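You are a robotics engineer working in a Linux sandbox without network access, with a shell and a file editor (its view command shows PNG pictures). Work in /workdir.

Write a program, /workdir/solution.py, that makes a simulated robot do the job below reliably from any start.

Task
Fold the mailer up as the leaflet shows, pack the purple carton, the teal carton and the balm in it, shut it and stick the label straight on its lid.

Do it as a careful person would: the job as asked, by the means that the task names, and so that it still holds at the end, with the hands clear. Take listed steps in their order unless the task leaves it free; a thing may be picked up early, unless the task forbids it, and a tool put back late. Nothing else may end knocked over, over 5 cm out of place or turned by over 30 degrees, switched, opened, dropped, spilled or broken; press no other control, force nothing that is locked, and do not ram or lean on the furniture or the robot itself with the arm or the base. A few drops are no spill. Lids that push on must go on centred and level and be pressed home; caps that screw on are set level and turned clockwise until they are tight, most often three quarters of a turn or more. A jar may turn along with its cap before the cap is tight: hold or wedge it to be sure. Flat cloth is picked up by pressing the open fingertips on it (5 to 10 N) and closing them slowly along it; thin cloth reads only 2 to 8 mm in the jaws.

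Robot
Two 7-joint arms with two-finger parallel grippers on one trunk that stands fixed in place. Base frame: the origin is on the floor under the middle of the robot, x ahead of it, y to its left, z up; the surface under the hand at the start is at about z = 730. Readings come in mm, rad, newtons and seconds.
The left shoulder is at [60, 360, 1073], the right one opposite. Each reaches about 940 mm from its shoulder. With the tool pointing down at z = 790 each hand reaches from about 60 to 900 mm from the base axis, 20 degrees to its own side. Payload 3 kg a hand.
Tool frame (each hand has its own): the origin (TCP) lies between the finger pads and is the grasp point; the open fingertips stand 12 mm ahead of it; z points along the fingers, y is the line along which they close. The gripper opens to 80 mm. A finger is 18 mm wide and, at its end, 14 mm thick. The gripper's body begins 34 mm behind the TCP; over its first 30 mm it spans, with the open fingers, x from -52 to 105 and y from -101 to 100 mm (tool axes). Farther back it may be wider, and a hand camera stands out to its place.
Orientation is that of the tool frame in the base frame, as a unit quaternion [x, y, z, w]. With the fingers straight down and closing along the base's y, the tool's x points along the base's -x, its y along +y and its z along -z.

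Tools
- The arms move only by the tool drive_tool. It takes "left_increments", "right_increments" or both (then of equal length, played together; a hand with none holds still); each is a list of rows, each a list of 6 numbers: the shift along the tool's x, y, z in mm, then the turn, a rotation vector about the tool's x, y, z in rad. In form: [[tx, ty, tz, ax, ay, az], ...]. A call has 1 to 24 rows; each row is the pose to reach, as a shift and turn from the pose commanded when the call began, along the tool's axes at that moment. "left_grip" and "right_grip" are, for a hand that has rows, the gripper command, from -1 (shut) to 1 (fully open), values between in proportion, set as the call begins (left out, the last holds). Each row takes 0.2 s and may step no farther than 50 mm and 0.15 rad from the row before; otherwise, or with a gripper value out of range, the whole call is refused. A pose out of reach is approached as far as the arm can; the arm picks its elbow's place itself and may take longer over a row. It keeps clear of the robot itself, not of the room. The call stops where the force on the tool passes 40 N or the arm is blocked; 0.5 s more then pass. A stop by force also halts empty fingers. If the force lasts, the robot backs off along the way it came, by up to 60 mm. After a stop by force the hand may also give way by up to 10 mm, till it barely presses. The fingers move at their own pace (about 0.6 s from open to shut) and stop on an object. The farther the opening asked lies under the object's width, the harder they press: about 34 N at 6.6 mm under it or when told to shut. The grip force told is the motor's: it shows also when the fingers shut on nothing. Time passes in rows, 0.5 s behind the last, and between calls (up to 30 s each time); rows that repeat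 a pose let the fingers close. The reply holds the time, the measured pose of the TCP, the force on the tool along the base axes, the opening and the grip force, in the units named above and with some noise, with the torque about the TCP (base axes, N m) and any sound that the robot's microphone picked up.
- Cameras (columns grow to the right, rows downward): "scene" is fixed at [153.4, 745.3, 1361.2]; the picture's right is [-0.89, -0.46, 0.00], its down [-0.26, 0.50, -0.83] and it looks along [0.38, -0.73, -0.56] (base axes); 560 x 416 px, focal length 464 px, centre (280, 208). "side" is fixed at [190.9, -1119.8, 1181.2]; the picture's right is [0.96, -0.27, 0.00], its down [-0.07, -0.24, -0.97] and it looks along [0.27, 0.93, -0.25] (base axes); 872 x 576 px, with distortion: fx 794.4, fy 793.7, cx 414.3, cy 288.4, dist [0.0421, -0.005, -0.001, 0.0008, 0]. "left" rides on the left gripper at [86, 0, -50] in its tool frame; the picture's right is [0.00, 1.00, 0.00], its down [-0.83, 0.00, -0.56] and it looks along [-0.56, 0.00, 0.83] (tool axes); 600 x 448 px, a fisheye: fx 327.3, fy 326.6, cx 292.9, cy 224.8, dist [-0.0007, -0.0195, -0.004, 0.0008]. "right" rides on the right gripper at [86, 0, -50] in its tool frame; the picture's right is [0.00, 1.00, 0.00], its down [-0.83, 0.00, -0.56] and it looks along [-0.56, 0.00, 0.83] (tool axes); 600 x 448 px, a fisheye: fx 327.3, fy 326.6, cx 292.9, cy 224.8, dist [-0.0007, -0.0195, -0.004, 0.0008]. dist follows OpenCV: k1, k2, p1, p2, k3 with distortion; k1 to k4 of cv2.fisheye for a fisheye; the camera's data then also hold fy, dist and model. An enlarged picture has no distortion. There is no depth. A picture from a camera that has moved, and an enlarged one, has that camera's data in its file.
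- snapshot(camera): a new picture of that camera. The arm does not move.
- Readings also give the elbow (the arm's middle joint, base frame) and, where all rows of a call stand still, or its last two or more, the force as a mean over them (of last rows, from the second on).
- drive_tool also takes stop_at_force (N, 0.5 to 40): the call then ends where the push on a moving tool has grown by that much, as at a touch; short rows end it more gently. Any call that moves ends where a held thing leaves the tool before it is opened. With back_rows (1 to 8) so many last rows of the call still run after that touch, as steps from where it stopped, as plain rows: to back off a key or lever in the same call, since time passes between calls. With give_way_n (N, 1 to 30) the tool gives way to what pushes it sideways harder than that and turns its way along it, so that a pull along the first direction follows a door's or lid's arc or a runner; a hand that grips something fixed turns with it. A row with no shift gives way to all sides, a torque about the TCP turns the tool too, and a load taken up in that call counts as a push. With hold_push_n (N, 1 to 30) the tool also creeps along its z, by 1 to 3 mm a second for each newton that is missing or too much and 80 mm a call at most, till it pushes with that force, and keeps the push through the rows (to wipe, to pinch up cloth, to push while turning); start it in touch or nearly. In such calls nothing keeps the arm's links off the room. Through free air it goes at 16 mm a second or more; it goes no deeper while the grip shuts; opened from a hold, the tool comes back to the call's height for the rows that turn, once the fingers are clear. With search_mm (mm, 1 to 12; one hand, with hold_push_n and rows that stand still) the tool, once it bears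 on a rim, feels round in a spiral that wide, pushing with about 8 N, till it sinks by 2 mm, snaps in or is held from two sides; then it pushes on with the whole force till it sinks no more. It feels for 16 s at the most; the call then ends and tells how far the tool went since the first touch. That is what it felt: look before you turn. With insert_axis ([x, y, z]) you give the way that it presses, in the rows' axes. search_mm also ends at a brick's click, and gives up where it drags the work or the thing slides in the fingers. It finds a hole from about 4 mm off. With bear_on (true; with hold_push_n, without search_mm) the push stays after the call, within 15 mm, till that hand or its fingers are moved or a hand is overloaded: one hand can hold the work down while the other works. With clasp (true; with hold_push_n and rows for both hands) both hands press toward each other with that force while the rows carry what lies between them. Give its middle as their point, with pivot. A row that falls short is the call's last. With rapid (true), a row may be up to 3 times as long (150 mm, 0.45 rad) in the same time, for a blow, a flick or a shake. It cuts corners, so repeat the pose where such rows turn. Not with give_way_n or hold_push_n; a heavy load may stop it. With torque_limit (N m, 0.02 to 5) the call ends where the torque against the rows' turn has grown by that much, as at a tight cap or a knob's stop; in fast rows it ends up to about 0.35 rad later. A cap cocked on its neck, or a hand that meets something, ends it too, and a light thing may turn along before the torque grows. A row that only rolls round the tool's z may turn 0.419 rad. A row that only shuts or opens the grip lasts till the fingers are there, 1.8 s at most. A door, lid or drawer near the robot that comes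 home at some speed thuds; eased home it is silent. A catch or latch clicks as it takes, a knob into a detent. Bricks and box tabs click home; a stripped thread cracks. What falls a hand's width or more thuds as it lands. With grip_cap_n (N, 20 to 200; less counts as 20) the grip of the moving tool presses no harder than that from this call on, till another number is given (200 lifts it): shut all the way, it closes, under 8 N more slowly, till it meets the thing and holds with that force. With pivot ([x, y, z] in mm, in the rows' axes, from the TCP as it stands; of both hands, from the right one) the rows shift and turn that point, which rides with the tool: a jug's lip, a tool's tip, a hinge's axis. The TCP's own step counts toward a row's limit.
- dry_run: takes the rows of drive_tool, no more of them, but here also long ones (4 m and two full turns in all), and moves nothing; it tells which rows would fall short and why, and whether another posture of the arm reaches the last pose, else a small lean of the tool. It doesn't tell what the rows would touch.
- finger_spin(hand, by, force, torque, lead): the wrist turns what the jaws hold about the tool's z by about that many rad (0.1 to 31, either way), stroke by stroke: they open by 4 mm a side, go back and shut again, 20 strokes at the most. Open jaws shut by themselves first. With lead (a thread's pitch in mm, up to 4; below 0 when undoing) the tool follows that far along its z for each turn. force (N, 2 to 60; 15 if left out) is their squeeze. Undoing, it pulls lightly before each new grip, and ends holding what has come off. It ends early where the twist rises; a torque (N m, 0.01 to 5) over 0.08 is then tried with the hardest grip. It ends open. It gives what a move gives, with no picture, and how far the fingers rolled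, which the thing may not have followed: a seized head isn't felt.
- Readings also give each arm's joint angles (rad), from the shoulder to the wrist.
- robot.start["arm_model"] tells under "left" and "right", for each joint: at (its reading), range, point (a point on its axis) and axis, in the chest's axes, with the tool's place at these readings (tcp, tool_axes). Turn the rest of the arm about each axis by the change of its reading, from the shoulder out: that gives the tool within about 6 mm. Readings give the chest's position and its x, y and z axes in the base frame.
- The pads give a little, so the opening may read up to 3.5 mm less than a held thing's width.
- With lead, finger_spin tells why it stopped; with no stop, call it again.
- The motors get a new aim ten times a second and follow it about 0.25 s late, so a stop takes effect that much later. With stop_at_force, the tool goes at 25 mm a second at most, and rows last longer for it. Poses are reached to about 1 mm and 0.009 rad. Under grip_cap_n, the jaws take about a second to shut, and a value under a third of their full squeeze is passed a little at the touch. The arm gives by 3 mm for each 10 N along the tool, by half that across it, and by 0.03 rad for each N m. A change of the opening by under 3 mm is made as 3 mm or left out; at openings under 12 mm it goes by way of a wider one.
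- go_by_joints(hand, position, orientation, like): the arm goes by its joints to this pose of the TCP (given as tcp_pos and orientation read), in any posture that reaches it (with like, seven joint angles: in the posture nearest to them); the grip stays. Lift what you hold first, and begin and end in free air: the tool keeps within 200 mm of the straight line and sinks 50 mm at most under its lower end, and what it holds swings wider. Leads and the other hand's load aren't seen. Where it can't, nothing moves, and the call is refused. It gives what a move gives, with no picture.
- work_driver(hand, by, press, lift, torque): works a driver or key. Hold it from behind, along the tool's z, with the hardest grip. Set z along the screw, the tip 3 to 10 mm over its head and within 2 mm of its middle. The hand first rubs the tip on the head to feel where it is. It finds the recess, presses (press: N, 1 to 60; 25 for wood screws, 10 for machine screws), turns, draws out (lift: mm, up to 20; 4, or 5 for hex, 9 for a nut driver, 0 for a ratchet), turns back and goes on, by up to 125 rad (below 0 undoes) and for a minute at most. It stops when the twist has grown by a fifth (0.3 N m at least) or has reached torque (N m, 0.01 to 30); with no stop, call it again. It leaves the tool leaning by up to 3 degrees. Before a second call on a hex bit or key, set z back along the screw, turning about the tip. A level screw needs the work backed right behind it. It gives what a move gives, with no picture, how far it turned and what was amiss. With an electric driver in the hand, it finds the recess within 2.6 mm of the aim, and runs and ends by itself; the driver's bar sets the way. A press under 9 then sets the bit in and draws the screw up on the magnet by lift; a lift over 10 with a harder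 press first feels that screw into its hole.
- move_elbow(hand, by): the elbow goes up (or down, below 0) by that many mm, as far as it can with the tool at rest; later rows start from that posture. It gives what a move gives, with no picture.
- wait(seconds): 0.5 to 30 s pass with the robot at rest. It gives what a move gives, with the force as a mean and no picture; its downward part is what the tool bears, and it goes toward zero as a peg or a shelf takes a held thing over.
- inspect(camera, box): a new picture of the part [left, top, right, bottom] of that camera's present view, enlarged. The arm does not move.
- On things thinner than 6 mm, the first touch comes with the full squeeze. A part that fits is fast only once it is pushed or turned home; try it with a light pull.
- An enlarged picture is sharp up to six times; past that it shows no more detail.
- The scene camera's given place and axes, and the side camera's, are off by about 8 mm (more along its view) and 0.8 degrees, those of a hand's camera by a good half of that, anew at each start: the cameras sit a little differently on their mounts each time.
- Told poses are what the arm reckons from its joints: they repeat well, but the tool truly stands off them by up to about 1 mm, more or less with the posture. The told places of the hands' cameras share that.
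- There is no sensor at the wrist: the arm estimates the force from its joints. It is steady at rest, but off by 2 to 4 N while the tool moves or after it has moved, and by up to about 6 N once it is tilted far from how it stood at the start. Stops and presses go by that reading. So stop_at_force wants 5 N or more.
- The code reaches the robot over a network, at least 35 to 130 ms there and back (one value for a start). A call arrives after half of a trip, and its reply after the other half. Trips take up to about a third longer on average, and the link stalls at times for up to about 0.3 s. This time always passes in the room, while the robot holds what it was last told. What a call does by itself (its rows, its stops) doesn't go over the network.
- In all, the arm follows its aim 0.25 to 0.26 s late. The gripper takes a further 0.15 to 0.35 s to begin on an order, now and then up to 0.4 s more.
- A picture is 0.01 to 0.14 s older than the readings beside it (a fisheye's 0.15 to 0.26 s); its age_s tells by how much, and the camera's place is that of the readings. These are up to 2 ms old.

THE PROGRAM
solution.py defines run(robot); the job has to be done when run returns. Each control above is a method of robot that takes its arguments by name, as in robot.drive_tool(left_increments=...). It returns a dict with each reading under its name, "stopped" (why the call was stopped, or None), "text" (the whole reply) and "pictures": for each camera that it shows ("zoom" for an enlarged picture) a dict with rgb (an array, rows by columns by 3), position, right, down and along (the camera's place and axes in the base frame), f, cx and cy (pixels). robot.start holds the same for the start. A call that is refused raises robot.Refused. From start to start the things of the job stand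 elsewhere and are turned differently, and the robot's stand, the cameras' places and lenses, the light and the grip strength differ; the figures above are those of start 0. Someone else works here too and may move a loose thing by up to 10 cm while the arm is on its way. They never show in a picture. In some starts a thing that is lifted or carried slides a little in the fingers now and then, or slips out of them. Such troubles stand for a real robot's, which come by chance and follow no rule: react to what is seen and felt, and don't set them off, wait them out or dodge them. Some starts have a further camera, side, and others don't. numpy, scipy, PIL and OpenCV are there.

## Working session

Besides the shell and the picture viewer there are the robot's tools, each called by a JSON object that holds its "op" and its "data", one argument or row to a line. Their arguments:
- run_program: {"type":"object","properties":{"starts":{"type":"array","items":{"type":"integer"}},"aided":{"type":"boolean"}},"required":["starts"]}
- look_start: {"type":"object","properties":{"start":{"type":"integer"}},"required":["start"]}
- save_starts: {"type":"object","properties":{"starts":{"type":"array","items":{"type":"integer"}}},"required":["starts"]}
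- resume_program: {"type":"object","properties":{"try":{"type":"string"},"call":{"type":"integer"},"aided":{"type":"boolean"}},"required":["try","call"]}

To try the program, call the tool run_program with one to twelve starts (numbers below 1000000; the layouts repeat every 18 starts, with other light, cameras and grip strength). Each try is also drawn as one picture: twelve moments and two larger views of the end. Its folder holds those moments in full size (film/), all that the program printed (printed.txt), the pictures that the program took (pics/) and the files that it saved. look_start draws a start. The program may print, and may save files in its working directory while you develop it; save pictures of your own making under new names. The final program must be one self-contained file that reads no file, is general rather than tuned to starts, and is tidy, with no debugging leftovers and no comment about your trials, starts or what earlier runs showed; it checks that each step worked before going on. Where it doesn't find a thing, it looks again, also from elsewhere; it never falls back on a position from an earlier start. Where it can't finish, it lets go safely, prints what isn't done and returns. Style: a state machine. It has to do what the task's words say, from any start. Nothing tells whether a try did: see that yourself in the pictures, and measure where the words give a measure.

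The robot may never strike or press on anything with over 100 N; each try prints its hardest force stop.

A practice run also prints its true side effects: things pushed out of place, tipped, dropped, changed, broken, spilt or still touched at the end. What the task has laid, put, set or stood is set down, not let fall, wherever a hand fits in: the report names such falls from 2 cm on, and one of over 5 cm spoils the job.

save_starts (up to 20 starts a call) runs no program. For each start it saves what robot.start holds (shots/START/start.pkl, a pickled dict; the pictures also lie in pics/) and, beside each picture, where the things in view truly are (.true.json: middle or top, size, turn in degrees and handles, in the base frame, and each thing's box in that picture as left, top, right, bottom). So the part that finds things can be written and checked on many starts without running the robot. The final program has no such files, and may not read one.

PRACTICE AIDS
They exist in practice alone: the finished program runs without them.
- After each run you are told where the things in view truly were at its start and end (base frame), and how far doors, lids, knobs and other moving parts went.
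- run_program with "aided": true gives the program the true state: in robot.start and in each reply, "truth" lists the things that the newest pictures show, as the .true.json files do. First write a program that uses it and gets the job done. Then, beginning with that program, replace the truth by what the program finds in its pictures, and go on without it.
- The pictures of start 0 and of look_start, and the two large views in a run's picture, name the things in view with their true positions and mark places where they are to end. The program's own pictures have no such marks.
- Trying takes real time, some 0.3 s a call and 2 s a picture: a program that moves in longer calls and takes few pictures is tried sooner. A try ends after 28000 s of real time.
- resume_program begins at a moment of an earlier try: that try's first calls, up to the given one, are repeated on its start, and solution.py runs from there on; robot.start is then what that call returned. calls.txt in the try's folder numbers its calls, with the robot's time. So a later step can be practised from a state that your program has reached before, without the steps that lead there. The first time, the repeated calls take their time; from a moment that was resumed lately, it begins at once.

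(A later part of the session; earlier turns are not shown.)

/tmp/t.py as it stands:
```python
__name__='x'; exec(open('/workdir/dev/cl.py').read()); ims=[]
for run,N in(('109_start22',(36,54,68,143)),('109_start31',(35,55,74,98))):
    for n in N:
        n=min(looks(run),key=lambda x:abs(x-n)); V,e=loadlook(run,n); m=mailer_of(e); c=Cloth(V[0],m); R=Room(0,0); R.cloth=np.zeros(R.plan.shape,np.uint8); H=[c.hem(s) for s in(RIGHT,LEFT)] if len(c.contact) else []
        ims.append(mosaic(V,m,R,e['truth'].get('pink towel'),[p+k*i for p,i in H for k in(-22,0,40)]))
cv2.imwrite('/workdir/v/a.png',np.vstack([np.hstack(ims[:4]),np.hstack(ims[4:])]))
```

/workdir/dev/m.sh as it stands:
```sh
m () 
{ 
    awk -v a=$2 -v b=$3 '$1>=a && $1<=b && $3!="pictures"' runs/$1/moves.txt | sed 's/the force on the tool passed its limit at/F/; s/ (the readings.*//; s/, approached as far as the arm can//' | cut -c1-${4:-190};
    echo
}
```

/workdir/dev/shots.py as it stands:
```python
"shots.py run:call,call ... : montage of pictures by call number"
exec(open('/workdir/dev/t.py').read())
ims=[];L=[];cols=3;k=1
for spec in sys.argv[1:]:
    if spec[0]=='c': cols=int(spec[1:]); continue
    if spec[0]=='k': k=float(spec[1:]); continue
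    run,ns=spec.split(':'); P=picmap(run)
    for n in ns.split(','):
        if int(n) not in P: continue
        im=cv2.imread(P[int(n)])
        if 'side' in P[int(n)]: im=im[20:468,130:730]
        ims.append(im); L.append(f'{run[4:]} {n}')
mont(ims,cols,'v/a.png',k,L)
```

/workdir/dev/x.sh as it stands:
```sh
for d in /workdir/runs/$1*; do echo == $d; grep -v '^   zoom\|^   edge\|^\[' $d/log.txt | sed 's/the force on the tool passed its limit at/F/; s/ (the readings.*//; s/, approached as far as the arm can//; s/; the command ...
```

{"op": "run_program", "data": {
  "starts": [103,121,157,139,101,119,155,148],
  "aided": true
}}

```text
start 103: the program ran to its end; ended at 166 s after 141 calls; force stops 0; side effects: none; picture: runs/117_start103/film.png
truly, at the start (base frame, mm): mailer middle [452.0, 232.0, 732.0], turned -106.0 degrees; purple carton middle [698.0, -30.0, 749.0], turned -73.0 degrees; mailer inside top [455.0, 231.0, 733.0], turned -106.0 degrees; teal carton middle [643.0, -45.0, 749.0], turned -75.0 degrees; balm middle [589.0, -60.0, 747.0], turned -78.0 degrees; label middle [372.0, -163.0, 805.0], turned -82.0 degrees; goods board middle [643.0, -45.0, 733.0], turned -75.0 degrees; swatch stick middle [608.0, -318.0, 748.0], turned 90.0 degrees; swatch stick middle [642.0, -318.0, 748.0], turned 91.0 degrees; swatch stick middle [574.0, -318.0, 748.0], turned 89.0 degrees; swatch stick middle [679.0, -318.0, 748.0], turned 89.0 degrees; label feeder middle [410.0, -158.0, 767.0], turned -82.0 degrees; mailer back wall middle [541.0, 206.0, 732.0], turned to -0.1 degrees (shut 90.0, open 0.0); swatch stick middle [713.0, -318.0, 748.0], turned 90.0 degrees; stick rest middle [660.0, -320.0, 737.0], turned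 -90.0 degrees; swatch stick middle [747.0, -318.0, 748.0], turned 91.0 degrees
truly, at the end (base frame, mm): mailer middle [403.0, 145.0, 732.0], turned -81.0 degrees; purple carton middle [705.0, -32.0, 749.0], turned -75.0 degrees; mailer inside top [407.0, 145.0, 733.0], turned -81.0 degrees; teal carton middle [650.0, -45.0, 749.0], turned -77.0 degrees; balm middle [595.0, -58.0, 747.0], turned -80.0 degrees; label middle [372.0, -163.0, 805.0], turned -82.0 degrees; label feeder middle [410.0, -158.0, 767.0], turned -82.0 degrees; mailer right inner wall middle [434.0, -52.0, 732.0], turned to 0.7 degrees (shut 90.0, open 0.0); mailer right wall top middle [429.0, -18.0, 732.0], turned to 0.9 degrees (shut 90.0, open 0.0); mailer right outer wall middle [423.0, 16.0, 732.0], turned to -0.0 degrees (shut 90.0, open 0.0); mailer right back ear middle [513.0, 38.0, 732.0], turned to 0.8 degrees (shut 90.0, open 0.0); mailer right front ear middle [332.0, 9.0, 732.0], turned to 0.7 degrees (shut 90.0, open 0.0); pink towel middle [554.0, 513.0, 748.0], its own corners [[670.0, 526.0, 733.0], [504.0, 549.0, 733.0], [551.0, 425.0, 746.0], [677.0, 409.0, 733.0]], 32% lying open; mailer right lid wing middle [603.0, 65.0, 732.0], turned to 0.2 degrees (shut 90.0, open 0.0); goods board middle [659.0, -47.0, 733.0], turned -77.0 degrees; mailer back wall middle [495.0, 159.0, 732.0], turned to -0.0 degrees (shut 90.0, open 0.0)
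truly, parts that move: mailer back wall turns from 90 (shut) to 0 (open) degrees: -0.1 at the start, -0.2 to -0 on the way, -0 at the end; mailer front wall turns from 90 (shut) to 0 (open) degrees: -0 at the start, -0.1 to 0.2 on the way, 0 at the end; mailer left front ear turns from 90 (shut) to 0 (open) degrees: -0 at the start, -0 to 0.1 on the way, 0.1 at the end; mailer left outer wall turns from 90 (shut) to 0 (open) degrees: 1 at the start, -0 to 5.1 on the way, 0 at the end; mailer right inner wall turns from 90 (shut) to 0 (open) degrees: -0 at the start, -0 to 0.7 on the way, 0.7 at the end; mailer left wall top turns from 90 (shut) to 0 (open) degrees: 1.3 at the start, 0.9 to 2.7 on the way, 0.9 at the end; mailer right front ear turns from 90 (shut) to 0 (open) degrees: 0.1 at the start, 0.1 to 0.7 on the way, 0.7 at the end; mailer right outer wall turns from 90 (shut) to 0 (open) degrees: 0.2 at the start, -0 to 2.5 on the way, -0 at the end

start 121: the program ran to its end; ended at 177 s after 146 calls; force stops 0; side effects: none; picture: runs/117_start121/film.png
truly, at the start (base frame, mm): mailer middle [452.0, 232.0, 732.0], turned -106.0 degrees; purple carton middle [698.0, -30.0, 749.0], turned -73.0 degrees; mailer inside top [455.0, 231.0, 733.0], turned -106.0 degrees; teal carton middle [643.0, -45.0, 749.0], turned -75.0 degrees; balm middle [589.0, -60.0, 747.0], turned -78.0 degrees; label middle [372.0, -163.0, 805.0], turned -83.0 degrees; mailer left outer wall middle [488.0, 357.0, 732.0], turned to 1.0 degrees (shut 90.0, open 0.0); mailer left wall top middle [498.0, 390.0, 733.0], turned to 1.3 degrees (shut 90.0, open 0.0); mailer left back ear middle [574.0, 324.0, 732.0], turned to -0.0 degrees (shut 90.0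, open 0.0); mailer left inner wall middle [507.0, 423.0, 735.0], turned to 1.3 degrees (shut 90.0, open 0.0); mailer left front ear middle [398.0, 375.0, 732.0], turned to -0.0 degrees (shut 90.0, open 0.0); goods board middle [643.0, -45.0, 733.0], turned -75.0 degrees; mailer back wall middle [541.0, 206.0, 732.0], turned to -0.1 degrees (shut 90.0, open 0.0); mailer front wall middle [363.0, 258.0, 732.0], turned to -0.0 degrees (shut 90.0, open 0.0); swatch stick middle [679.0, -318.0, 748.0], turned 89.0 degrees; swatch stick middle [641.0, -318.0, 748.0], turned 91.0 degrees
truly, at the end (base frame, mm): mailer middle [406.0, 193.0, 732.0], turned -110.0 degrees; purple carton middle [698.0, -31.0, 749.0], turned -71.0 degrees; mailer inside top [410.0, 191.0, 733.0], turned -110.0 degrees; teal carton middle [643.0, -47.0, 749.0], turned -74.0 degrees; balm middle [590.0, -63.0, 747.0], turned -77.0 degrees; label middle [372.0, -163.0, 805.0], turned -83.0 degrees; mailer right back ear middle [451.0, 47.0, 732.0], turned to 0.1 degrees (shut 90.0, open 0.0); label feeder middle [410.0, -158.0, 767.0], turned -83.0 degrees; mailer right lid wing middle [543.0, 26.0, 732.0], turned to 0.2 degrees (shut 90.0, open 0.0); mailer right wall top middle [351.0, 37.0, 732.0], turned to 0.0 degrees (shut 90.0, open 0.0); mailer right inner wall middle [339.0, 5.0, 732.0], turned to -0.0 degrees (shut 90.0, open 0.0); mailer right outer wall middle [362.0, 70.0, 732.0], turned to 0.1 degrees (shut 90.0, open 0.0); pink towel middle [576.0, 521.0, 750.0], its own corners [[530.0, 658.0, 739.0], [522.0, 437.0, 733.0], [655.0, 497.0, 750.0], [684.0, 479.0, 746.0]], 29% lying open; mailer back wall middle [494.0, 161.0, 732.0], turned to -0.0 degrees (shut 90.0, open 0.0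); mailer lid middle [580.0, 131.0, 731.0], turned to 0.0 degrees (shut 90.0, open 0.0); goods board middle [643.0, -47.0, 733.0], turned -73.0 degrees
truly, parts that move: mailer left outer wall turns from 90 (shut) to 0 (open) degrees: 1 at the start, -0 to 3 on the way, 0.3 at the end; mailer left wall top turns from 90 (shut) to 0 (open) degrees: 1.3 at the start, -0.3 to 2.1 on the way, -0.3 at the end; mailer left back ear turns from 90 (shut) to 0 (open) degrees: -0 at the start, -0 to -0 on the way, 0 at the end; mailer left inner wall turns from 90 (shut) to 0 (open) degrees: 1.3 at the start, -0.2 to 1.9 on the way, -0.2 at the end; mailer left front ear turns from 90 (shut) to 0 (open) degrees: -0 at the start, -0 to 0.1 on the way, 0.1 at the end; mailer back wall turns from 90 (shut) to 0 (open) degrees: -0.1 at the start, -0.1 to 0 on the way, -0 at the end; mailer front wall turns from 90 (shut) to 0 (open) degrees: -0 at the start, -0 to 0.1 on the way, 0.1 at the end; mailer right inner wall turns from 90 (shut) to 0 (open) degrees: -0 at the start, -0 to -0 on the way, -0 at the end

start 157: the program ran to its end; ended at 174 s after 142 calls; force stops 0; side effects: none; picture: runs/117_start157/film.png
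truly, at the start (base frame, mm): mailer middle [452.0, 232.0, 732.0], turned -106.0 degrees; purple carton middle [698.0, -30.0, 749.0], turned -73.0 degrees; mailer inside top [455.0, 231.0, 733.0], turned -106.0 degrees; teal carton middle [643.0, -45.0, 749.0], turned -75.0 degrees; balm middle [589.0, -60.0, 747.0], turned -78.0 degrees; label middle [372.0, -163.0, 805.0], turned -83.0 degrees; swatch stick middle [679.0, -318.0, 748.0], turned 89.0 degrees; swatch stick middle [641.0, -318.0, 748.0], turned 91.0 degrees; swatch stick middle [713.0, -318.0, 748.0], turned 90.0 degrees; swatch stick middle [608.0, -318.0, 748.0], turned 90.0 degrees; swatch stick middle [746.0, -318.0, 748.0], turned 91.0 degrees; goods board middle [643.0, -45.0, 733.0], turned -75.0 degrees; swatch stick middle [574.0, -318.0, 748.0], turned 89.0 degrees; stick rest middle [660.0, -320.0, 737.0], turned -90.0 degrees; mailer back wall middle [541.0, 206.0, 732.0], turned to -0.1 degrees (shut 90.0, open 0.0); label feeder middle [410.0, -158.0, 767.0], turned -83.0 degrees
truly, at the end (base frame, mm): mailer middle [405.0, 154.0, 732.0], turned -79.0 degrees; purple carton middle [701.0, -31.0, 749.0], turned -73.0 degrees; mailer inside top [409.0, 154.0, 733.0], turned -79.0 degrees; teal carton middle [647.0, -45.0, 749.0], turned -76.0 degrees; balm middle [611.0, -67.0, 747.0], turned -100.0 degrees; label middle [372.0, -163.0, 805.0], turned -83.0 degrees; label feeder middle [410.0, -158.0, 767.0], turned -83.0 degrees; mailer right inner wall middle [444.0, -42.0, 732.0], turned to 0.3 degrees (shut 90.0, open 0.0); mailer right wall top middle [437.0, -8.0, 732.0], turned to 0.0 degrees (shut 90.0, open 0.0); mailer right outer wall middle [430.0, 26.0, 732.0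], turned to -0.0 degrees (shut 90.0, open 0.0); mailer right back ear middle [519.0, 52.0, 732.0], turned to 0.1 degrees (shut 90.0, open 0.0); mailer right front ear middle [339.0, 16.0, 732.0], turned to 0.2 degrees (shut 90.0, open 0.0); pink towel middle [570.0, 529.0, 748.0], its own corners [[636.0, 598.0, 733.0], [495.0, 539.0, 735.0], [638.0, 469.0, 750.0], [581.0, 355.0, 742.0]], 27% lying open; mailer right lid wing middle [608.0, 82.0, 732.0], turned to 0.3 degrees (shut 90.0, open 0.0); goods board middle [649.0, -46.0, 733.0], turned -76.0 degrees; mailer back wall middle [496.0, 172.0, 732.0], turned to 0.0 degrees (shut 90.0, open 0.0)
truly, parts that move: mailer back wall turns from 90 (shut) to 0 (open) degrees: -0.1 at the start, -0.1 to -0 on the way, 0 at the end; mailer front wall turns from 90 (shut) to 0 (open) degrees: -0 at the start, -0.1 to 0.4 on the way, -0 at the end; mailer left front ear turns from 90 (shut) to 0 (open) degrees: -0 at the start, -0.1 to 0.1 on the way, 0.1 at the end; mailer left outer wall turns from 90 (shut) to 0 (open) degrees: 1 at the start, -0 to 4.4 on the way, 0.5 at the end; mailer right inner wall turns from 90 (shut) to 0 (open) degrees: -0 at the start, -0 to 5.3 on the way, 0.3 at the end; mailer left wall top turns from 90 (shut) to 0 (open) degrees: 1.3 at the start, 0.7 to 3.8 on the way, 1.2 at the end; mailer right front ear turns from 90 (shut) to 0 (open) degrees: 0.1 at the start, 0.1 to 0.2 on the way, 0.2 at the end; mailer right wall top turns from 90 (shut) to 0 (open) degrees: -0 at the start, -0 to 8.6 on the way, 0 at the end

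start 139: the program ran to its end; ended at 205 s after 177 calls; force stops 0; side effects: swap board was pushed out of place; mani towel was pushed out of place; picture: runs/117_start139/film.png
truly, at the start (base frame, mm): mailer middle [452.0, 232.0, 732.0], turned -106.0 degrees; purple carton middle [698.0, -30.0, 749.0], turned -73.0 degrees; mailer inside top [455.0, 231.0, 733.0], turned -106.0 degrees; teal carton middle [643.0, -45.0, 749.0], turned -75.0 degrees; balm middle [589.0, -60.0, 747.0], turned -78.0 degrees; label middle [372.0, -163.0, 805.0], turned -82.0 degrees; mailer back wall middle [541.0, 206.0, 732.0], turned to -0.1 degrees (shut 90.0, open 0.0); mailer left back ear middle [574.0, 324.0, 732.0], turned to -0.0 degrees (shut 90.0, open 0.0); mailer left outer wall middle [488.0, 357.0, 732.0], turned to 1.0 degrees (shut 90.0, open 0.0); mailer left wall top middle [497.0, 390.0, 733.0], turned to 1.3 degrees (shut 90.0, open 0.0); mailer lid middle [629.0, 181.0, 732.0], turned to 0.1 degrees (shut 90.0, open 0.0); mailer front wall middle [362.0, 258.0, 732.0], turned to -0.0 degrees (shut 90.0, open 0.0); label feeder middle [410.0, -158.0, 767.0], turned -82.0 degrees; mailer left lid wing middle [660.0, 287.0, 732.0], turned to -0.0 degrees (shut 90.0, open 0.0); goods board middle [643.0, -45.0, 733.0], turned -75.0 degrees; mailer left inner wall middle [507.0, 423.0, 735.0], turned to 1.3 degrees (shut 90.0, open 0.0)
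truly, at the end (base frame, mm): mailer middle [649.0, 235.0, 732.0], turned -45.0 degrees; purple carton middle [847.0, -82.0, 749.0], turned -116.0 degrees; mailer inside top [652.0, 238.0, 733.0], turned -45.0 degrees; teal carton middle [796.0, -55.0, 749.0], turned -118.0 degrees; balm middle [747.0, -28.0, 747.0], turned -123.0 degrees; label middle [372.0, -163.0, 805.0], turned -82.0 degrees; label feeder middle [410.0, -158.0, 767.0], turned -82.0 degrees; pink towel middle [501.0, 479.0, 747.0], its own corners [[606.0, 620.0, 743.0], [469.0, 551.0, 733.0], [459.0, 349.0, 748.0], [660.0, 444.0, 733.0]], 38% lying open; mailer left inner wall middle [507.0, 375.0, 732.0], turned to 0.9 degrees (shut 90.0, open 0.0); mailer left wall top middle [532.0, 351.0, 732.0], turned to 0.8 degrees (shut 90.0, open 0.0); mailer left outer wall middle [556.0, 326.0, 731.0], turned to 0.0 degrees (shut 90.0, open 0.0); mailer left front ear middle [497.0, 256.0, 732.0], turned to 0.1 degrees (shut 90.0, open 0.0); mailer left back ear middle [626.0, 386.0, 732.0], turned to 0.1 degrees (shut 90.0, open 0.0); mailer left lid wing middle [700.0, 445.0, 732.0], turned to 0.1 degrees (shut 90.0, open 0.0); mailer front wall middle [584.0, 169.0, 732.0], turned to 0.2 degrees (shut 90.0, open 0.0); mailer right front ear middle [672.0, 84.0, 732.0], turned to 0.4 degrees (shut 90.0, open 0.0)
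truly, parts that move: mailer back wall turns from 90 (shut) to 0 (open) degrees: -0.1 at the start, -0.1 to 2.5 on the way, -0 at the end; mailer left back ear turns from 90 (shut) to 0 (open) degrees: -0 at the start, -0 to 0.1 on the way, 0.1 at the end; mailer left outer wall turns from 90 (shut) to 0 (open) degrees: 1 at the start, -0 to 3.9 on the way, 0 at the end; mailer left wall top turns from 90 (shut) to 0 (open) degrees: 1.3 at the start, 0.1 to 2.1 on the way, 0.8 at the end; mailer lid turns from 90 (shut) to 0 (open) degrees: 0.1 at the start, 0 to 0.2 on the way, 0.1 at the end; mailer front wall turns from 90 (shut) to 0 (open) degrees: -0 at the start, -0 to 0.4 on the way, 0.2 at the end; mailer left lid wing turns from 90 (shut) to 0 (open) degrees: -0 at the start, -0 to 0.1 on the way, 0.1 at the end; mailer left inner wall turns from 90 (shut) to 0 (open) degrees: 1.3 at the start, -0.5 to 2 on the way, 0.9 at the end

start 101: the program ran to its end; ended at 466 s after 342 calls; force stops 1, the hardest at 40 N; side effects: none; picture: runs/117_start101/film.png
truly, at the start (base frame, mm): mailer middle [455.0, 212.0, 732.0], turned -98.0 degrees; purple carton middle [692.0, -166.0, 749.0], turned -89.0 degrees; mailer inside top [459.0, 212.0, 733.0], turned -98.0 degrees; teal carton middle [635.0, -164.0, 749.0], turned -91.0 degrees; balm middle [579.0, -163.0, 747.0], turned -94.0 degrees; label middle [354.0, -224.0, 805.0], turned -71.0 degrees; label feeder middle [389.0, -211.0, 767.0], turned -71.0 degrees; goods board middle [635.0, -164.0, 733.0], turned -91.0 degrees; swatch stick middle [524.0, -368.0, 748.0], turned 89.0 degrees; swatch stick middle [558.0, -368.0, 748.0], turned 90.0 degrees; swatch stick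 middle [592.0, -368.0, 748.0], turned 91.0 degrees; swatch stick middle [629.0, -368.0, 748.0], turned 89.0 degrees; swatch stick middle [663.0, -368.0, 748.0], turned 90.0 degrees; stick rest middle [610.0, -370.0, 737.0], turned -90.0 degrees; mailer back wall middle [547.0, 200.0, 732.0], turned to -0.2 degrees (shut 90.0, open 0.0); swatch stick middle [697.0, -368.0, 748.0], turned 91.0 degrees
truly, at the end (base frame, mm): mailer middle [352.0, 45.0, 732.0], turned -105.0 degrees; purple carton middle [692.0, -166.0, 749.0], turned -89.0 degrees; mailer inside top [355.0, 44.0, 733.0], turned -105.0 degrees; teal carton middle [635.0, -164.0, 749.0], turned -91.0 degrees; balm middle [579.0, -163.0, 747.0], turned -94.0 degrees; label middle [346.0, -254.0, 805.0], turned -70.0 degrees; label feeder middle [382.0, -241.0, 767.0], turned -70.0 degrees; mailer right lid wing middle [502.0, -110.0, 732.0], turned to 0.9 degrees (shut 90.0, open 0.0); mailer right back ear middle [408.0, -97.0, 732.0], turned to 0.8 degrees (shut 90.0, open 0.0); mailer right wall top middle [309.0, -114.0, 732.0], turned to 0.4 degrees (shut 90.0, open 0.0); mailer right inner wall middle [300.0, -147.0, 732.0], turned to 0.5 degrees (shut 90.0, open 0.0); mailer right outer wall middle [318.0, -80.0, 732.0], turned to -0.0 degrees (shut 90.0, open 0.0); mailer lid middle [530.0, -3.0, 732.0], turned to -0.0 degrees (shut 90.0, open 0.0); mailer back wall middle [442.0, 21.0, 732.0], turned to -0.0 degrees (shut 90.0, open 0.0); goods board middle [635.0, -164.0, 733.0], turned -91.0 degrees; swatch stick middle [524.0, -368.0, 748.0], turned 89.0 degrees
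truly, parts that move: mailer back wall turns from 90 (shut) to 0 (open) degrees: -0.2 at the start, -1.2 to 0.1 on the way, -0 at the end; mailer front wall turns from 90 (shut) to 0 (open) degrees: 0 at the start, 0 to 2.6 on the way, 0 at the end; mailer left front ear turns from 90 (shut) to 0 (open) degrees: -0 at the start, -0 to 1 on the way, 1 at the end; mailer left outer wall turns from 90 (shut) to 0 (open) degrees: 1.4 at the start, -1.7 to 11.4 on the way, 0 at the end; mailer right inner wall turns from 90 (shut) to 0 (open) degrees: 0.1 at the start, 0.1 to 1 on the way, 0.5 at the end; mailer left wall top turns from 90 (shut) to 0 (open) degrees: 1.5 at the start, -2.9 to 13.3 on the way, -0.1 at the end; mailer right wall top turns from 90 (shut) to 0 (open) degrees: 0.1 at the start, 0.1 to 1.3 on the way, 0.4 at the end; mailer left inner wall turns from 90 (shut) to 0 (open) degrees: 1.3 at the start, -3.1 to 11.5 on the way, -0 at the end

start 119: the program ran to its end; ended at 612 s after 480 calls; force stops 8, the hardest at 175 N; side effects: none; picture: runs/117_start119/film.png
truly, at the start (base frame, mm): mailer middle [455.0, 212.0, 732.0], turned -98.0 degrees; purple carton middle [692.0, -166.0, 749.0], turned -89.0 degrees; mailer inside top [459.0, 211.0, 733.0], turned -98.0 degrees; teal carton middle [635.0, -165.0, 749.0], turned -92.0 degrees; balm middle [579.0, -163.0, 747.0], turned -95.0 degrees; label middle [353.0, -224.0, 805.0], turned -71.0 degrees; mailer back wall middle [548.0, 200.0, 732.0], turned to -0.2 degrees (shut 90.0, open 0.0); mailer left outer wall middle [472.0, 341.0, 733.0], turned to 1.4 degrees (shut 90.0, open 0.0); mailer left back ear middle [562.0, 321.0, 732.0], turned to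 -0.0 degrees (shut 90.0, open 0.0); mailer front wall middle [363.0, 224.0, 732.0], turned to 0.0 degrees (shut 90.0, open 0.0); swatch stick middle [558.0, -368.0, 748.0], turned 90.0 degrees; mailer left wall top middle [477.0, 375.0, 734.0], turned to 1.5 degrees (shut 90.0, open 0.0); swatch stick middle [524.0, -368.0, 748.0], turned 89.0 degrees; swatch stick middle [591.0, -368.0, 748.0], turned 91.0 degrees; label feeder middle [389.0, -212.0, 767.0], turned -71.0 degrees; mailer left front ear middle [380.0, 345.0, 732.0], turned to -0.0 degrees (shut 90.0, open 0.0)
truly, at the end (base frame, mm): mailer middle [453.0, 227.0, 732.0], turned -102.0 degrees; purple carton middle [701.0, -173.0, 749.0], turned -90.0 degrees; mailer inside top [457.0, 226.0, 733.0], turned -102.0 degrees; teal carton middle [645.0, -171.0, 749.0], turned -95.0 degrees; balm middle [589.0, -168.0, 747.0], turned -96.0 degrees; label middle [348.0, -247.0, 805.0], turned -71.0 degrees; pink towel middle [528.0, 503.0, 746.0], its own corners [[655.0, 551.0, 733.0], [427.0, 421.0, 733.0], [437.0, 376.0, 738.0], [627.0, 474.0, 746.0]], 37% lying open; mailer left inner wall middle [494.0, 421.0, 740.0], turned to 0.4 degrees (shut 90.0, open 0.0); mailer left wall top middle [487.0, 388.0, 735.0], turned to 4.4 degrees (shut 90.0, open 0.0); label feeder middle [384.0, -234.0, 767.0], turned -71.0 degrees; mailer left outer wall middle [480.0, 354.0, 733.0], turned to 3.0 degrees (shut 90.0, open 0.0); mailer left back ear middle [568.0, 328.0, 732.0], turned to 0.6 degrees (shut 90.0, open 0.0); mailer left front ear middle [389.0, 366.0, 732.0], turned to 0.7 degrees (shut 90.0, open 0.0); mailer right inner wall middle [411.0, 32.0, 732.0], turned to 0.2 degrees (shut 90.0, open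 0.0); mailer right wall top middle [419.0, 66.0, 732.0], turned to 0.4 degrees (shut 90.0, open 0.0); goods board middle [654.0, -175.0, 733.0], turned -95.0 degrees
truly, parts that move: mailer back wall turns from 90 (shut) to 0 (open) degrees: -0.2 at the start, -1.5 to 0.1 on the way, -0.1 at the end; mailer left outer wall turns from 90 (shut) to 0 (open) degrees: 1.4 at the start, -0.8 to 13.1 on the way, 3 at the end; mailer left back ear turns from 90 (shut) to 0 (open) degrees: -0 at the start, -0 to 0.6 on the way, 0.6 at the end; mailer front wall turns from 90 (shut) to 0 (open) degrees: 0 at the start, -0.1 to 2.7 on the way, 0.4 at the end; mailer left wall top turns from 90 (shut) to 0 (open) degrees: 1.5 at the start, -3.2 to 20.5 on the way, 4.4 at the end; mailer left front ear turns from 90 (shut) to 0 (open) degrees: -0 at the start, -0 to 4.1 on the way, 0.7 at the end; mailer right inner wall turns from 90 (shut) to 0 (open) degrees: 0.1 at the start, 0.1 to 1.4 on the way, 0.2 at the end; mailer left inner wall turns from 90 (shut) to 0 (open) degrees: 1.3 at the start, -3.4 to 15.9 on the way, 0.4 at the end

start 155: the program ran to its end; ended at 368 s after 308 calls; force stops 1, the hardest at 50 N; side effects: none; picture: runs/117_start155/film.png
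truly, at the start (base frame, mm): mailer middle [455.0, 212.0, 732.0], turned -98.0 degrees; purple carton middle [692.0, -166.0, 749.0], turned -89.0 degrees; mailer inside top [459.0, 212.0, 733.0], turned -98.0 degrees; teal carton middle [635.0, -164.0, 749.0], turned -91.0 degrees; balm middle [579.0, -163.0, 747.0], turned -94.0 degrees; label middle [354.0, -224.0, 805.0], turned -71.0 degrees; mailer left lid wing middle [653.0, 297.0, 732.0], turned to -0.0 degrees (shut 90.0, open 0.0); mailer left back ear middle [562.0, 321.0, 732.0], turned to -0.0 degrees (shut 90.0, open 0.0); label feeder middle [389.0, -211.0, 767.0], turned -71.0 degrees; mailer lid middle [638.0, 188.0, 732.0], turned to 0.0 degrees (shut 90.0, open 0.0); mailer back wall middle [547.0, 200.0, 732.0], turned to -0.2 degrees (shut 90.0, open 0.0); mailer left outer wall middle [472.0, 341.0, 733.0], turned to 1.4 degrees (shut 90.0, open 0.0); mailer left wall top middle [477.0, 376.0, 734.0], turned to 1.5 degrees (shut 90.0, open 0.0); swatch stick middle [524.0, -368.0, 748.0], turned 89.0 degrees; mailer left inner wall middle [481.0, 409.0, 737.0], turned to 1.3 degrees (shut 90.0, open 0.0); swatch stick middle [558.0, -368.0, 748.0], turned 90.0 degrees
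truly, at the end (base frame, mm): mailer middle [466.0, 107.0, 732.0], turned -114.0 degrees; purple carton middle [692.0, -166.0, 749.0], turned -89.0 degrees; mailer inside top [470.0, 105.0, 733.0], turned -114.0 degrees; teal carton middle [635.0, -165.0, 749.0], turned -91.0 degrees; balm middle [579.0, -164.0, 747.0], turned -94.0 degrees; label middle [354.0, -224.0, 805.0], turned -71.0 degrees; mailer right back ear middle [502.0, -42.0, 732.0], turned to 0.0 degrees (shut 90.0, open 0.0); label feeder middle [389.0, -211.0, 767.0], turned -71.0 degrees; mailer right lid wing middle [592.0, -68.0, 732.0], turned to 0.3 degrees (shut 90.0, open 0.0); mailer right inner wall middle [387.0, -76.0, 732.0], turned to 0.5 degrees (shut 90.0, open 0.0); mailer right wall top middle [401.0, -44.0, 732.0], turned to 0.5 degrees (shut 90.0, open 0.0); mailer right outer wall middle [415.0, -12.0, 732.0], turned to 0.0 degrees (shut 90.0, open 0.0); goods board middle [635.0, -165.0, 733.0], turned -91.0 degrees; pink towel middle [518.0, 485.0, 756.0], its own corners [[409.0, 381.0, 736.0], [547.0, 387.0, 733.0], [546.0, 490.0, 760.0], [428.0, 518.0, 733.0]], 24% lying open; mailer back wall middle [552.0, 70.0, 732.0], turned to -0.0 degrees (shut 90.0, open 0.0); mailer lid middle [636.0, 33.0, 731.0], turned to -0.0 degrees (shut 90.0, open 0.0)
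truly, parts that move: mailer left lid wing turns from 90 (shut) to 0 (open) degrees: -0 at the start, -0 to 0.1 on the way, 0.1 at the end; mailer left back ear turns from 90 (shut) to 0 (open) degrees: -0 at the start, -0 to 0.1 on the way, 0.1 at the end; mailer lid turns from 90 (shut) to 0 (open) degrees: 0 at the start, 0 to 0 on the way, -0 at the end; mailer back wall turns from 90 (shut) to 0 (open) degrees: -0.2 at the start, -1 to -0 on the way, -0 at the end; mailer left outer wall turns from 90 (shut) to 0 (open) degrees: 1.4 at the start, -0.4 to 9.8 on the way, 0 at the end; mailer left wall top turns from 90 (shut) to 0 (open) degrees: 1.5 at the start, -2.3 to 4.2 on the way, 0 at the end; mailer left inner wall turns from 90 (shut) to 0 (open) degrees: 1.3 at the start, -2.5 to 3.2 on the way, -0 at the end; mailer front wall turns from 90 (shut) to 0 (open) degrees: 0 at the start, -0.1 to 2.7 on the way, 0 at the end

start 148: the program ran to its end; ended at 594 s after 461 calls; force stops 7, the hardest at 140 N; side effects: mani towel was pushed out of place; picture: runs/117_start148/film.png
truly, at the start (base frame, mm): mailer middle [452.0, 220.0, 732.0], turned 18.0 degrees; purple carton middle [682.0, -126.0, 749.0], turned -138.0 degrees; mailer inside top [450.0, 223.0, 733.0], turned 18.0 degrees; teal carton middle [646.0, -82.0, 749.0], turned -140.0 degrees; balm middle [610.0, -39.0, 747.0], turned -143.0 degrees; label middle [395.0, -142.0, 805.0], turned -112.0 degrees; mailer right outer wall middle [575.0, 259.0, 732.0], turned to -0.3 degrees (shut 90.0, open 0.0); mailer right wall top middle [609.0, 270.0, 732.0], turned to -0.0 degrees (shut 90.0, open 0.0); mailer right front ear middle [596.0, 170.0, 732.0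], turned to -0.0 degrees (shut 90.0, open 0.0); mailer right inner wall middle [641.0, 281.0, 732.0], turned to -0.0 degrees (shut 90.0, open 0.0); mailer right back ear middle [540.0, 344.0, 733.0], turned to -0.0 degrees (shut 90.0, open 0.0); mailer front wall middle [480.0, 131.0, 732.0], turned to -0.0 degrees (shut 90.0, open 0.0); mailer back wall middle [423.0, 308.0, 732.0], turned to 0.7 degrees (shut 90.0, open 0.0); goods board middle [646.0, -82.0, 733.0], turned -140.0 degrees; mailer right lid wing middle [500.0, 430.0, 736.0], turned to 0.9 degrees (shut 90.0, open 0.0); swatch stick middle [663.0, -318.0, 748.0], turned 90.0 degrees
truly, at the end (base frame, mm): mailer middle [442.0, 274.0, 732.0], turned 5.0 degrees; purple carton middle [710.0, -145.0, 749.0], turned -136.0 degrees; mailer inside top [441.0, 278.0, 733.0], turned 5.0 degrees; teal carton middle [673.0, -103.0, 749.0], turned -139.0 degrees; balm middle [636.0, -60.0, 747.0], turned -142.0 degrees; label middle [356.0, -184.0, 805.0], turned -89.0 degrees; pink towel middle [557.0, 602.0, 745.0], its own corners [[687.0, 690.0, 701.0], [528.0, 602.0, 749.0], [515.0, 539.0, 741.0], [680.0, 606.0, 739.0]], 31% lying open; mailer right lid wing middle [535.0, 468.0, 736.0], turned to 4.1 degrees (shut 90.0, open 0.0); mailer tuck flap middle [417.0, 545.0, 736.0], turned to -1.0 degrees (shut 90.0, open 0.0); label feeder middle [394.0, -184.0, 767.0], turned -89.0 degrees; mailer lid middle [425.0, 457.0, 734.0], turned to 1.3 degrees (shut 90.0, open 0.0); mailer right back ear middle [555.0, 376.0, 732.0], turned to 0.1 degrees (shut 90.0, open 0.0); mailer back wall middle [433.0, 366.0, 732.0], turned to 0.4 degrees (shut 90.0, open 0.0); mailer left lid wing middle [315.0, 448.0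, 734.0], turned to 0.3 degrees (shut 90.0, open 0.0); swatch stick middle [524.0, -318.0, 748.0], turned 89.0 degrees; goods board middle [674.0, -104.0, 733.0], turned -138.0 degrees
truly, parts that move: mailer right outer wall turns from 90 (shut) to 0 (open) degrees: -0.3 at the start, -1.3 to -0 on the way, -0 at the end; mailer right wall top turns from 90 (shut) to 0 (open) degrees: -0 at the start, -0 to 0.8 on the way, 0.2 at the end; mailer right front ear turns from 90 (shut) to 0 (open) degrees: -0 at the start, -0 to 2.1 on the way, 0.2 at the end; mailer right inner wall turns from 90 (shut) to 0 (open) degrees: -0 at the start, -0 to 0.8 on the way, 0.8 at the end; mailer right back ear turns from 90 (shut) to 0 (open) degrees: -0 at the start, -0 to 0.9 on the way, 0.1 at the end; mailer front wall turns from 90 (shut) to 0 (open) degrees: -0 at the start, -0 to 0.9 on the way, 0 at the end; mailer back wall turns from 90 (shut) to 0 (open) degrees: 0.7 at the start, -2.1 to 1.7 on the way, 0.4 at the end; mailer right lid wing turns from 90 (shut) to 0 (open) degrees: 0.9 at the start, 0.9 to 17.6 on the way, 4.1 at the end
```

```bash
cd /workdir; for s in 103 121 157 139; do sh dev/x.sh 117_start$s 130 | cut -c1-70; done; grep -h '^   !\|^[a-z]' runs/117_start{119,148,155,101}/log.txt | sed 's/the force on the tool passed its limit at/F/' | cut -c1-110
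```

```text
== /workdir/runs/117_start103
   cloth 19 15 [563.6 530.7] [558, 535, 753]
   cloth 22 15 [562.6 528.9] [558, 535, 753]
   see 35 [403.3 197.6 -16.1] s0.95 d0.3 err[-0.7 -0.4 -0.1]
   cloth 38 8 [550.4 521.3] [551, 526, 750]
   see 69 [481.1 162.1 8.1] s0.91 d0.3 err[-0.9 -0.9 0.1]
   cloth 72 10 [540 510.5] [539, 509, 748]
   see 84 [404.3 146 8] s0.97 d0.3 err[-0.7 -1 0]
   cloth 87 5 [536.1 512.9] [523, 502, 745]
   see 133 [402.6 143.9 9] s0.98 d0.3 err[-0.4 -1.1 -0]
   cloth 136 0 [558.4 513.1] [554, 513, 748]
   cloth 139 0 [558.5 513.1] [554, 513, 748]
   towel [] [[554, 513, 748]]
END [141 166s/431]
== /workdir/runs/117_start121
   cloth 19 16 [563.1 532.3] [559, 535, 753]
   cloth 22 15 [563 533.1] [559, 535, 753]
   see 35 [403.7 197.8 -16] s0.94 d0.3 err[-0.3 0.8 -0]
   cloth 38 8 [548.8 522.1] [552, 525, 750]
   see 108 [405.8 193.4 -19.8] s0.98 d0.3 err[-0.2 0.4 0.2]
   cloth 111 0 [498.9 548.1] [510, 551, 756]
   cloth 114 0 [498.8 547.8] [510, 551, 756]
   ! 116 replace_cloth 273 stopped in row 12 (left hand): the force on
   cloth 130 0 [560.8 572.6] [575, 564, 750]
   ! 132 replace_cloth 273 stopped in row 13 (left hand): the force on
   cloth 144 0 [563.5 526.9] [576, 521, 750]
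   towel [] [[576, 521, 750]]
END [146 177s/678]
== /workdir/runs/117_start157
   cloth 19 16 [558.4 531.5] [559, 535, 753]
   cloth 22 16 [559.1 531.5] [559, 535, 753]
   see 35 [405.6 198.5 -16.5] s0.90 d0.3 err[-0.4 0.5 -0.5]
   cloth 38 9 [546.5 522.4] [552, 526, 750]
   see 72 [498.3 163.8 11.3] s0.84 d0.4 err[-1.7 0.8 0.3]
   cloth 75 11 [537.2 514.3] [536, 506, 747]
   see 87 [404.8 155.9 11] s0.94 d0.3 err[-1.2 0.9 0]
   cloth 90 4 [529.9 508.5] [529, 506, 746]
   see 134 [403.9 154.5 11.3] s0.97 d0.3 err[-1.1 0.5 0.3]
   cloth 137 0 [564 515.4] [570, 529, 748]
   cloth 140 0 [563.8 515.1] [570, 529, 748]
   towel [] [[570, 529, 748]]
END [142 173s/468]
== /workdir/runs/117_start139
   cloth 19 17 [561.4 533.1] [558, 535, 753]
   cloth 22 17 [561.8 534] [558, 535, 753]
   see 35 [404.3 198.4 -15.8] s0.93 d0.4 err[-0.7 1.4 0.2]
   cloth 38 8 [553.9 525.6] [552, 526, 750]
   see 85 [527.3 260.8 -20.8] s0.12 d1.7 err[-121.7 25.8 -65.8]
   see 89 [521.7 255.6 -18.9] s0.12 d1.5 err[-127.3 20.6 -63.9]
   see 94 [517.4 250.6 -17.1] s0.11 d1.6 err[-131.6 15.6 -62.1]
   shot 96
unhook_cloth: the mailer is not found
   see 100 [518 250.5 -17.1] s0.11 d2.5 err[-131 15.5 -62.1]
   see 104 [518.7 252.3 -17.7] s0.12 d1.7 err[-130.3 17.3 -62.7]
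   see 109 [517.8 250.2 -17.1] s0.11 d1.7 err[-131.2 15.2 -62.1]
unhook_cloth: the mailer is not found
   see 115 [495.9 311.9 -27.1] s0.07 d1.9 err[-153.1 76.9 -72.1]
   see 120 [518.3 252.1 -17.7] s0.11 d1.7 err[-130.7 17.1 -62.7]
   see 126 [527.2 259.6 -20.6] s0.12 d1.3 err[-121.8 24.6 -65.6]
unhook_cloth: the mailer is not found
   see 132 [526.7 260.2 -20.8] s0.13 d1.8 err[-122.3 25.2 -65.8]
   see 137 [519.1 252.7 -17.9] s0.11 d1.7 err[-129.9 17.7 -62.9]
   see 143 [519.7 252.5 -18] s0.12 d1.8 err[-129.3 17.5 -63]
unhook_cloth: the mailer is not found
   see 149 [523.9 257.7 -19.7] s0.13 d2.7 err[-125.1 22.7 -64.7]
   see 155 [518.8 252.3 -17.7] s0.12 d1.6 err[-130.2 17.3 -62.7]
   see 160 [518.1 251 -17.3] s0.11 d1.7 err[-130.9 16 -62.3]
unhook_cloth: the mailer is not found
   see 165 [526.9 260.6 -20.8] s0.13 d1.9 err[-122.1 25.6 -65.8]
   see 171 [527.2 260.1 -20.7] s0.12 d1.3 err[-121.8 25.1 -65.7]
   see 175 [519.4 252 -17.7] s0.12 d1.9 err[-129.6 17 -62.7]
unhook_cloth: the mailer is not found
Not done: unhook cloth, and the steps after it.
   towel [] [[501, 479, 747]]
END [177 203s/497]
   ! 186 unhook_cloth 237 stopped in row 1 (left hand): F 42 N (the readings are from after the stop); the com
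   ! 187 unhook_cloth 237 stopped in row 5 (left hand): F 47 N (the readings are from after the stop); the com
unhook_cloth: the arm was stopped: stopped in row 5 (left hand): F 47 N (the readings are from after the stop)
   ! 213 unhook_cloth 235 left hand out of reach, approached as far as the arm can: row 2 (row 2: joint 4 at i
unhook_cloth: a pose is out of reach
   ! 320 drag 301 stopped in row 2 (right hand): F 175 N (the readings are from after the stop); the commanded
   ! 321 drag 301 stopped in row 2 (right hand): F 40 N (the readings are from after the stop); the commanded 
free_blank: the arm was stopped: stopped in row 2 (right hand): F 40 N (the readings are from after the stop);
   ! 339 drag 301 stopped in row 2 (right hand): F 138 N (the readings are from after the stop); the commanded
   ! 340 drag 301 stopped in row 2 (right hand): F 40 N (the readings are from after the stop); the commanded 
free_blank: the arm was stopped: stopped in row 2 (right hand): F 40 N (the readings are from after the stop);
   ! 359 drag 301 stopped in row 2 (right hand): F 125 N (the readings are from after the stop); the commanded
   ! 397 unhook_cloth 240 stopped in row 2 (right hand): F 40 N (the readings are from after the stop); the co
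   ! 437 replace_cloth 273 stopped in row 13 (left hand): the force on the tool changed by as much as was aske
   ! 469 replace_cloth 273 stopped in row 13 (left hand): the force on the tool changed by as much as was aske
   ! 252 drag 301 stopped in row 2 (right hand): F 140 N (the readings are from after the stop); the commanded
   ! 298 drag 301 stopped in row 2 (right hand): F 127 N (the readings are from after the stop); the commanded
   ! 301 drag 303 stopped in row 3 (right hand): F 64 N (the readings are from after the stop); the commanded 
   ! 302 drag 303 stopped in row 6 (right hand): F 47 N (the readings are from after the stop); the commanded 
free_blank: the arm was stopped: stopped in row 6 (right hand): F 47 N (the readings are from after the stop);
   ! 322 drag 303 stopped in row 3 (right hand): F 74 N (the readings are from after the stop); the commanded 
   ! 323 drag 303 stopped in row 7 (right hand): F 112 N (the readings are from after the stop); the commanded
free_blank: the arm was stopped: stopped in row 7 (right hand): F 112 N (the readings are from after the stop)
   ! 342 drag 301 stopped in row 2 (right hand): F 90 N (the readings are from after the stop); the commanded 
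   ! 416 replace_cloth 273 stopped in row 13 (left hand): the force on the tool changed by as much as was aske
   ! 434 replace_cloth 273 stopped in row 13 (left hand): the force on the tool changed by as much as was aske
   ! 449 replace_cloth 273 stopped in row 13 (left hand): the force on the tool changed by as much as was aske
   ! 198 unhook_cloth 240 left hand out of reach, approached as far as the arm can: row 1 (row 1: joint 7 at i
unhook_cloth: a pose is out of reach
   ! 203 release 46 left hand out of reach, approached as far as the arm can: row 1 (row 1: joint 7 at its end
   ! 204 release 50 left hand out of reach, approached as far as the arm can: row 1 (row 1: joint 7 at its end
   ! 205 release 52 left hand out of reach, approached as far as the arm can: row 1
   ! 206 release 53 stopped (left hand): F 50 N (the readings are from after the stop); the commanded pose is 
   ! 172 drag 303 stopped in row 9 (right hand): F 40 N (the readings are from after the stop); the commanded 
   ! 328 replace_cloth 273 stopped in row 12 (left hand): the force on the tool changed by as much as was aske
```

```bash
cd /workdir; sh dev/x.sh 117_start119 130 | grep -v '^   !\|^[a-z]'| cut -c1-56 | paste - - | head -24; sh dev/x.sh 117_start148 130 | grep -v '^   !\|^[a-z]'| cut -c1-56 | paste - - | head -14; . dev/m.sh; m 117_start139 43 80 70 | cut -d' ' -f1,4- | paste - -; python dev/shots.py 117_start119:322 117_start148:303,304 c3 k.8
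```

```text
== /workdir/runs/117_start119	   cloth 19 31 [516.4 486] [509, 485, 753]
   cloth 22 30 [517.2 485.5] [509, 485, 753]	   see 35 [436.4 128.1 -7.6] s0.85 d0.3 err[-1.6 -1.9 0.
   cloth 38 29 [504.9 444.5] [505, 441, 748]	   see 76 [443.7 116.5 -2.9] s0.89 d0.3 err[-1.3 -1.5 0.
   cloth 79 24 [493.4 430.9] [496, 423, 749]	   see 91 [354 86.1 -3] s0.88 d0.4 err[-1 -1.9 0]
   cloth 94 21 [446.6 401.3] [450, 393, 744]	   see 120 [359.5 87.8 -3.7] s0.87 d0.4 err[-1.5 -1.2 0.
   cloth 123 20 [454.9 401] [447, 391, 744]	   see 136 [354.1 75.9 -3.3] s0.85 d0.3 err[-0.9 -2.1 0.
   cloth 139 20 [450.7 400] [445, 386, 743]	   see 161 [364.7 78.1 -1.4] s0.84 d0.4 err[-1.3 -0.9 0.
   cloth 164 28 [438.9 384.3] [424, 355, 746]	   see 176 [356.6 70 -0.1] s0.82 d0.4 err[-1.4 -2 -0.1] 
   cloth 179 24 [438.2 382.6] [421, 354, 745]	   shot 189
   see 197 [354.6 69.5 0.2] s0.84 d0.4 err[-1.4 -1.5 0.2	   cloth 200 25 [425.5 377.2] [417, 354, 743]
   see 211 [354.4 69.3 0.2] s0.83 d0.4 err[-1.6 -1.7 0.2	   shot 215
   see 226 [354.4 69.7 0.2] s0.84 d0.4 err[-1.6 -1.3 0.2	   cloth 229 25 [426.4 377.4] [417, 354, 743]
   see 262 [384.4 98.1 -17.7] s0.86 d0.4 err[-1.6 -1.9 0	   cloth 265 31 [447.8 391.8] [454, 363, 749]
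   see 278 [354.4 66.2 -17.2] s0.85 d0.3 err[-1.6 -1.8 -	   cloth 281 24 [443.3 373.4] [444, 352, 747]
   see 312 [362.1 57.3 -12.8] s0.80 d0.4 err[-0.9 -1.7 0	   cloth 315 27 [434.1 351.5] [441, 327, 751]
   shot 323	   see 331 [362.1 57.3 -12.9] s0.80 d0.4 err[-0.9 -1.7 0
   cloth 334 27 [434 351.5] [441, 327, 751]	   shot 342
   see 351 [361.8 57.2 -12.9] s0.80 d0.4 err[-1.2 -1.8 0	   cloth 354 27 [434.5 351.4] [441, 327, 751]
   see 367 [358 56.9 -12.1] s0.81 d0.4 err[-1 -1.1 -0.1]	   cloth 370 27 [432.8 352.6] [439, 327, 749]
   see 412 [411.2 180.4 -15.1] s0.95 d0.4 err[-2.8 -1.6 	   cloth 415 42 [486.4 445] [478, 426, 751]
   see 429 [429.5 101.2 -14.8] s0.88 d0.3 err[-1.5 -1.8 	   cloth 432 27 [466.2 407.9] [484, 392, 745]
   cloth 435 27 [466.2 407.9] [484, 392, 745]	   cloth 452 20 [497.6 451.9] [513, 447, 745]
   cloth 467 92 [517.3 447.4] [529, 488, 745]	   towel [] [[528, 503, 746]]
END [480 612s/1741]	
== /workdir/runs/117_start148	   cloth 19 22 [522.6 533.9] [511, 536, 754]
   cloth 22 22 [521.5 535.3] [511, 536, 754]	   see 35 [431.5 150.6 107.7] s0.84 d0.4 err[0.5 -1.4 -0
   cloth 38 19 [510.8 506.5] [506, 505, 749]	   see 69 [516.1 141 127.9] s0.92 d0.3 err[0.1 -1 -0.1]
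   cloth 72 17 [498 494.7] [499, 491, 748]	   see 84 [476.4 96.3 127.7] s0.87 d0.3 err[0.4 -0.7 -0.
   cloth 87 16 [487.2 479.5] [488, 469, 746]	   see 128 [494.5 125.5 114.3] s0.94 d0.3 err[0.5 -1.5 0
   cloth 131 14 [490.4 499.9] [496, 486, 749]	   see 143 [418 92.1 114.8] s0.82 d0.3 err[1 -0.9 -0.2]
   cloth 146 11 [481.5 488.2] [482, 475, 749]	   see 183 [468.5 87.5 127] s0.85 d0.3 err[0.5 -0.5 0]
   cloth 186 21 [433.9 460.5] [441, 443, 748]	   see 198 [417.2 75.6 127.3] s0.79 d0.3 err[0.2 -0.4 0.
   cloth 201 13 [431.2 461.4] [433, 439, 746]	   see 210 [417.2 75.8 127.2] s0.78 d0.3 err[0.2 -0.2 0.
   see 244 [415.6 40.3 103.4] s0.70 d0.4 err[0.6 -0.7 -0	   cloth 247 20 [439.1 420.5] [451, 396, 749]
   see 260 [402.4 35 104] s0.78 d0.4 err[1.4 -1 0]	   cloth 263 19 [434.9 416] [447, 394, 748]
   see 285 [390.8 19.5 100.8] s0.63 d0.5 err[0.8 -0.5 -0	   see 290 [391.8 19.2 100.9] s0.67 d0.3 err[1.8 -0.8 -0
   cloth 293 20 [438.5 400.7] [451, 375, 749]	   shot 304
   see 312 [419.7 27.2 99.3] s0.77 d0.4 err[0.7 -0.8 0.3	   cloth 315 22 [447.8 406.2] [462, 376, 748]
43 235  L[30 250 25] F[-1 1 -1] w79.6 R[-56 -19 27] F[	44 236  L[30 249 5] F[-2 2 0] w79.6
45 237  L[30 250 5] F[-1 0 0] w5.5	46 238  L[29 250 10] F[0 0 -1] w5.5
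47 239  R[-56 -19 13] F[-1 -2 1] w0.0	48 239  R[-56 -18 6] F[-1 0 13] w0.0
49 240  L[30 249 10] F[-2 1 0] w5.5	50 240  L[30 249 10] F[0 0 0] w5.5
51 240  L[30 250 10] F[-1 0 -1] w5.5	52 240  L[30 249 10] F[0 0 -2] w5.5
53 240  L[30 249 10] F[0 -2 -1] w5.5	54 240  L[29 249 10] F[-1 -1 -1] w5.5
55 240  L[29 249 9] F[-4 -2 -2] w5.8	56 240  L[29 248 9] F[-4 -1 -4] w5.8
57 240  L[29 248 9] F[-5 -5 -2] w5.5	58 240  L[29 248 9] F[-3 -5 -3] w5.5
59 240  L[29 247 10] F[-5 -3 -1] w5.5	60 240  L[29 247 10] F[-1 -1 -1] w5.5
61 240  L[29 247 10] F[-2 0 -2] w5.3	62 240  L[29 247 10] F[-2 0 -2] w5.5
63 240  L[29 247 9] F[-1 0 -1] w5.5	64 240  L[29 247 9] F[-3 1 -2] w5.5
65 240  L[29 247 9] F[-2 -1 -1] w5.5	66 240  L[29 248 10] F[-1 2 -2] w6.0
67 240  L[29 248 10] F[-1 0 1] w5.8	68 240  L[29 247 9] F[0 1 -1] w6.2
69 240  L[29 248 9] F[-2 -1 1] w5.5	70 240  L[29 246 10] F[-4 -2 0] w5.8
71 240  L[28 246 9] F[-6 0 -1] w6.7	72 240  L[27 246 10] F[-9 1 0] w7.8
73 240 	74 241  R[-53 -15 44] F[1 0 -1] w0.0
75 243  L[21 225 54] F[1 1 -1] w5.3	76 243  L[21 225 55] F[-2 2 -1] w5.3
77 253  L[21 225 55] F[0 1 -1] w80.0	78 254  L[21 226 228] F[-1 2 0] w80.0
	
```

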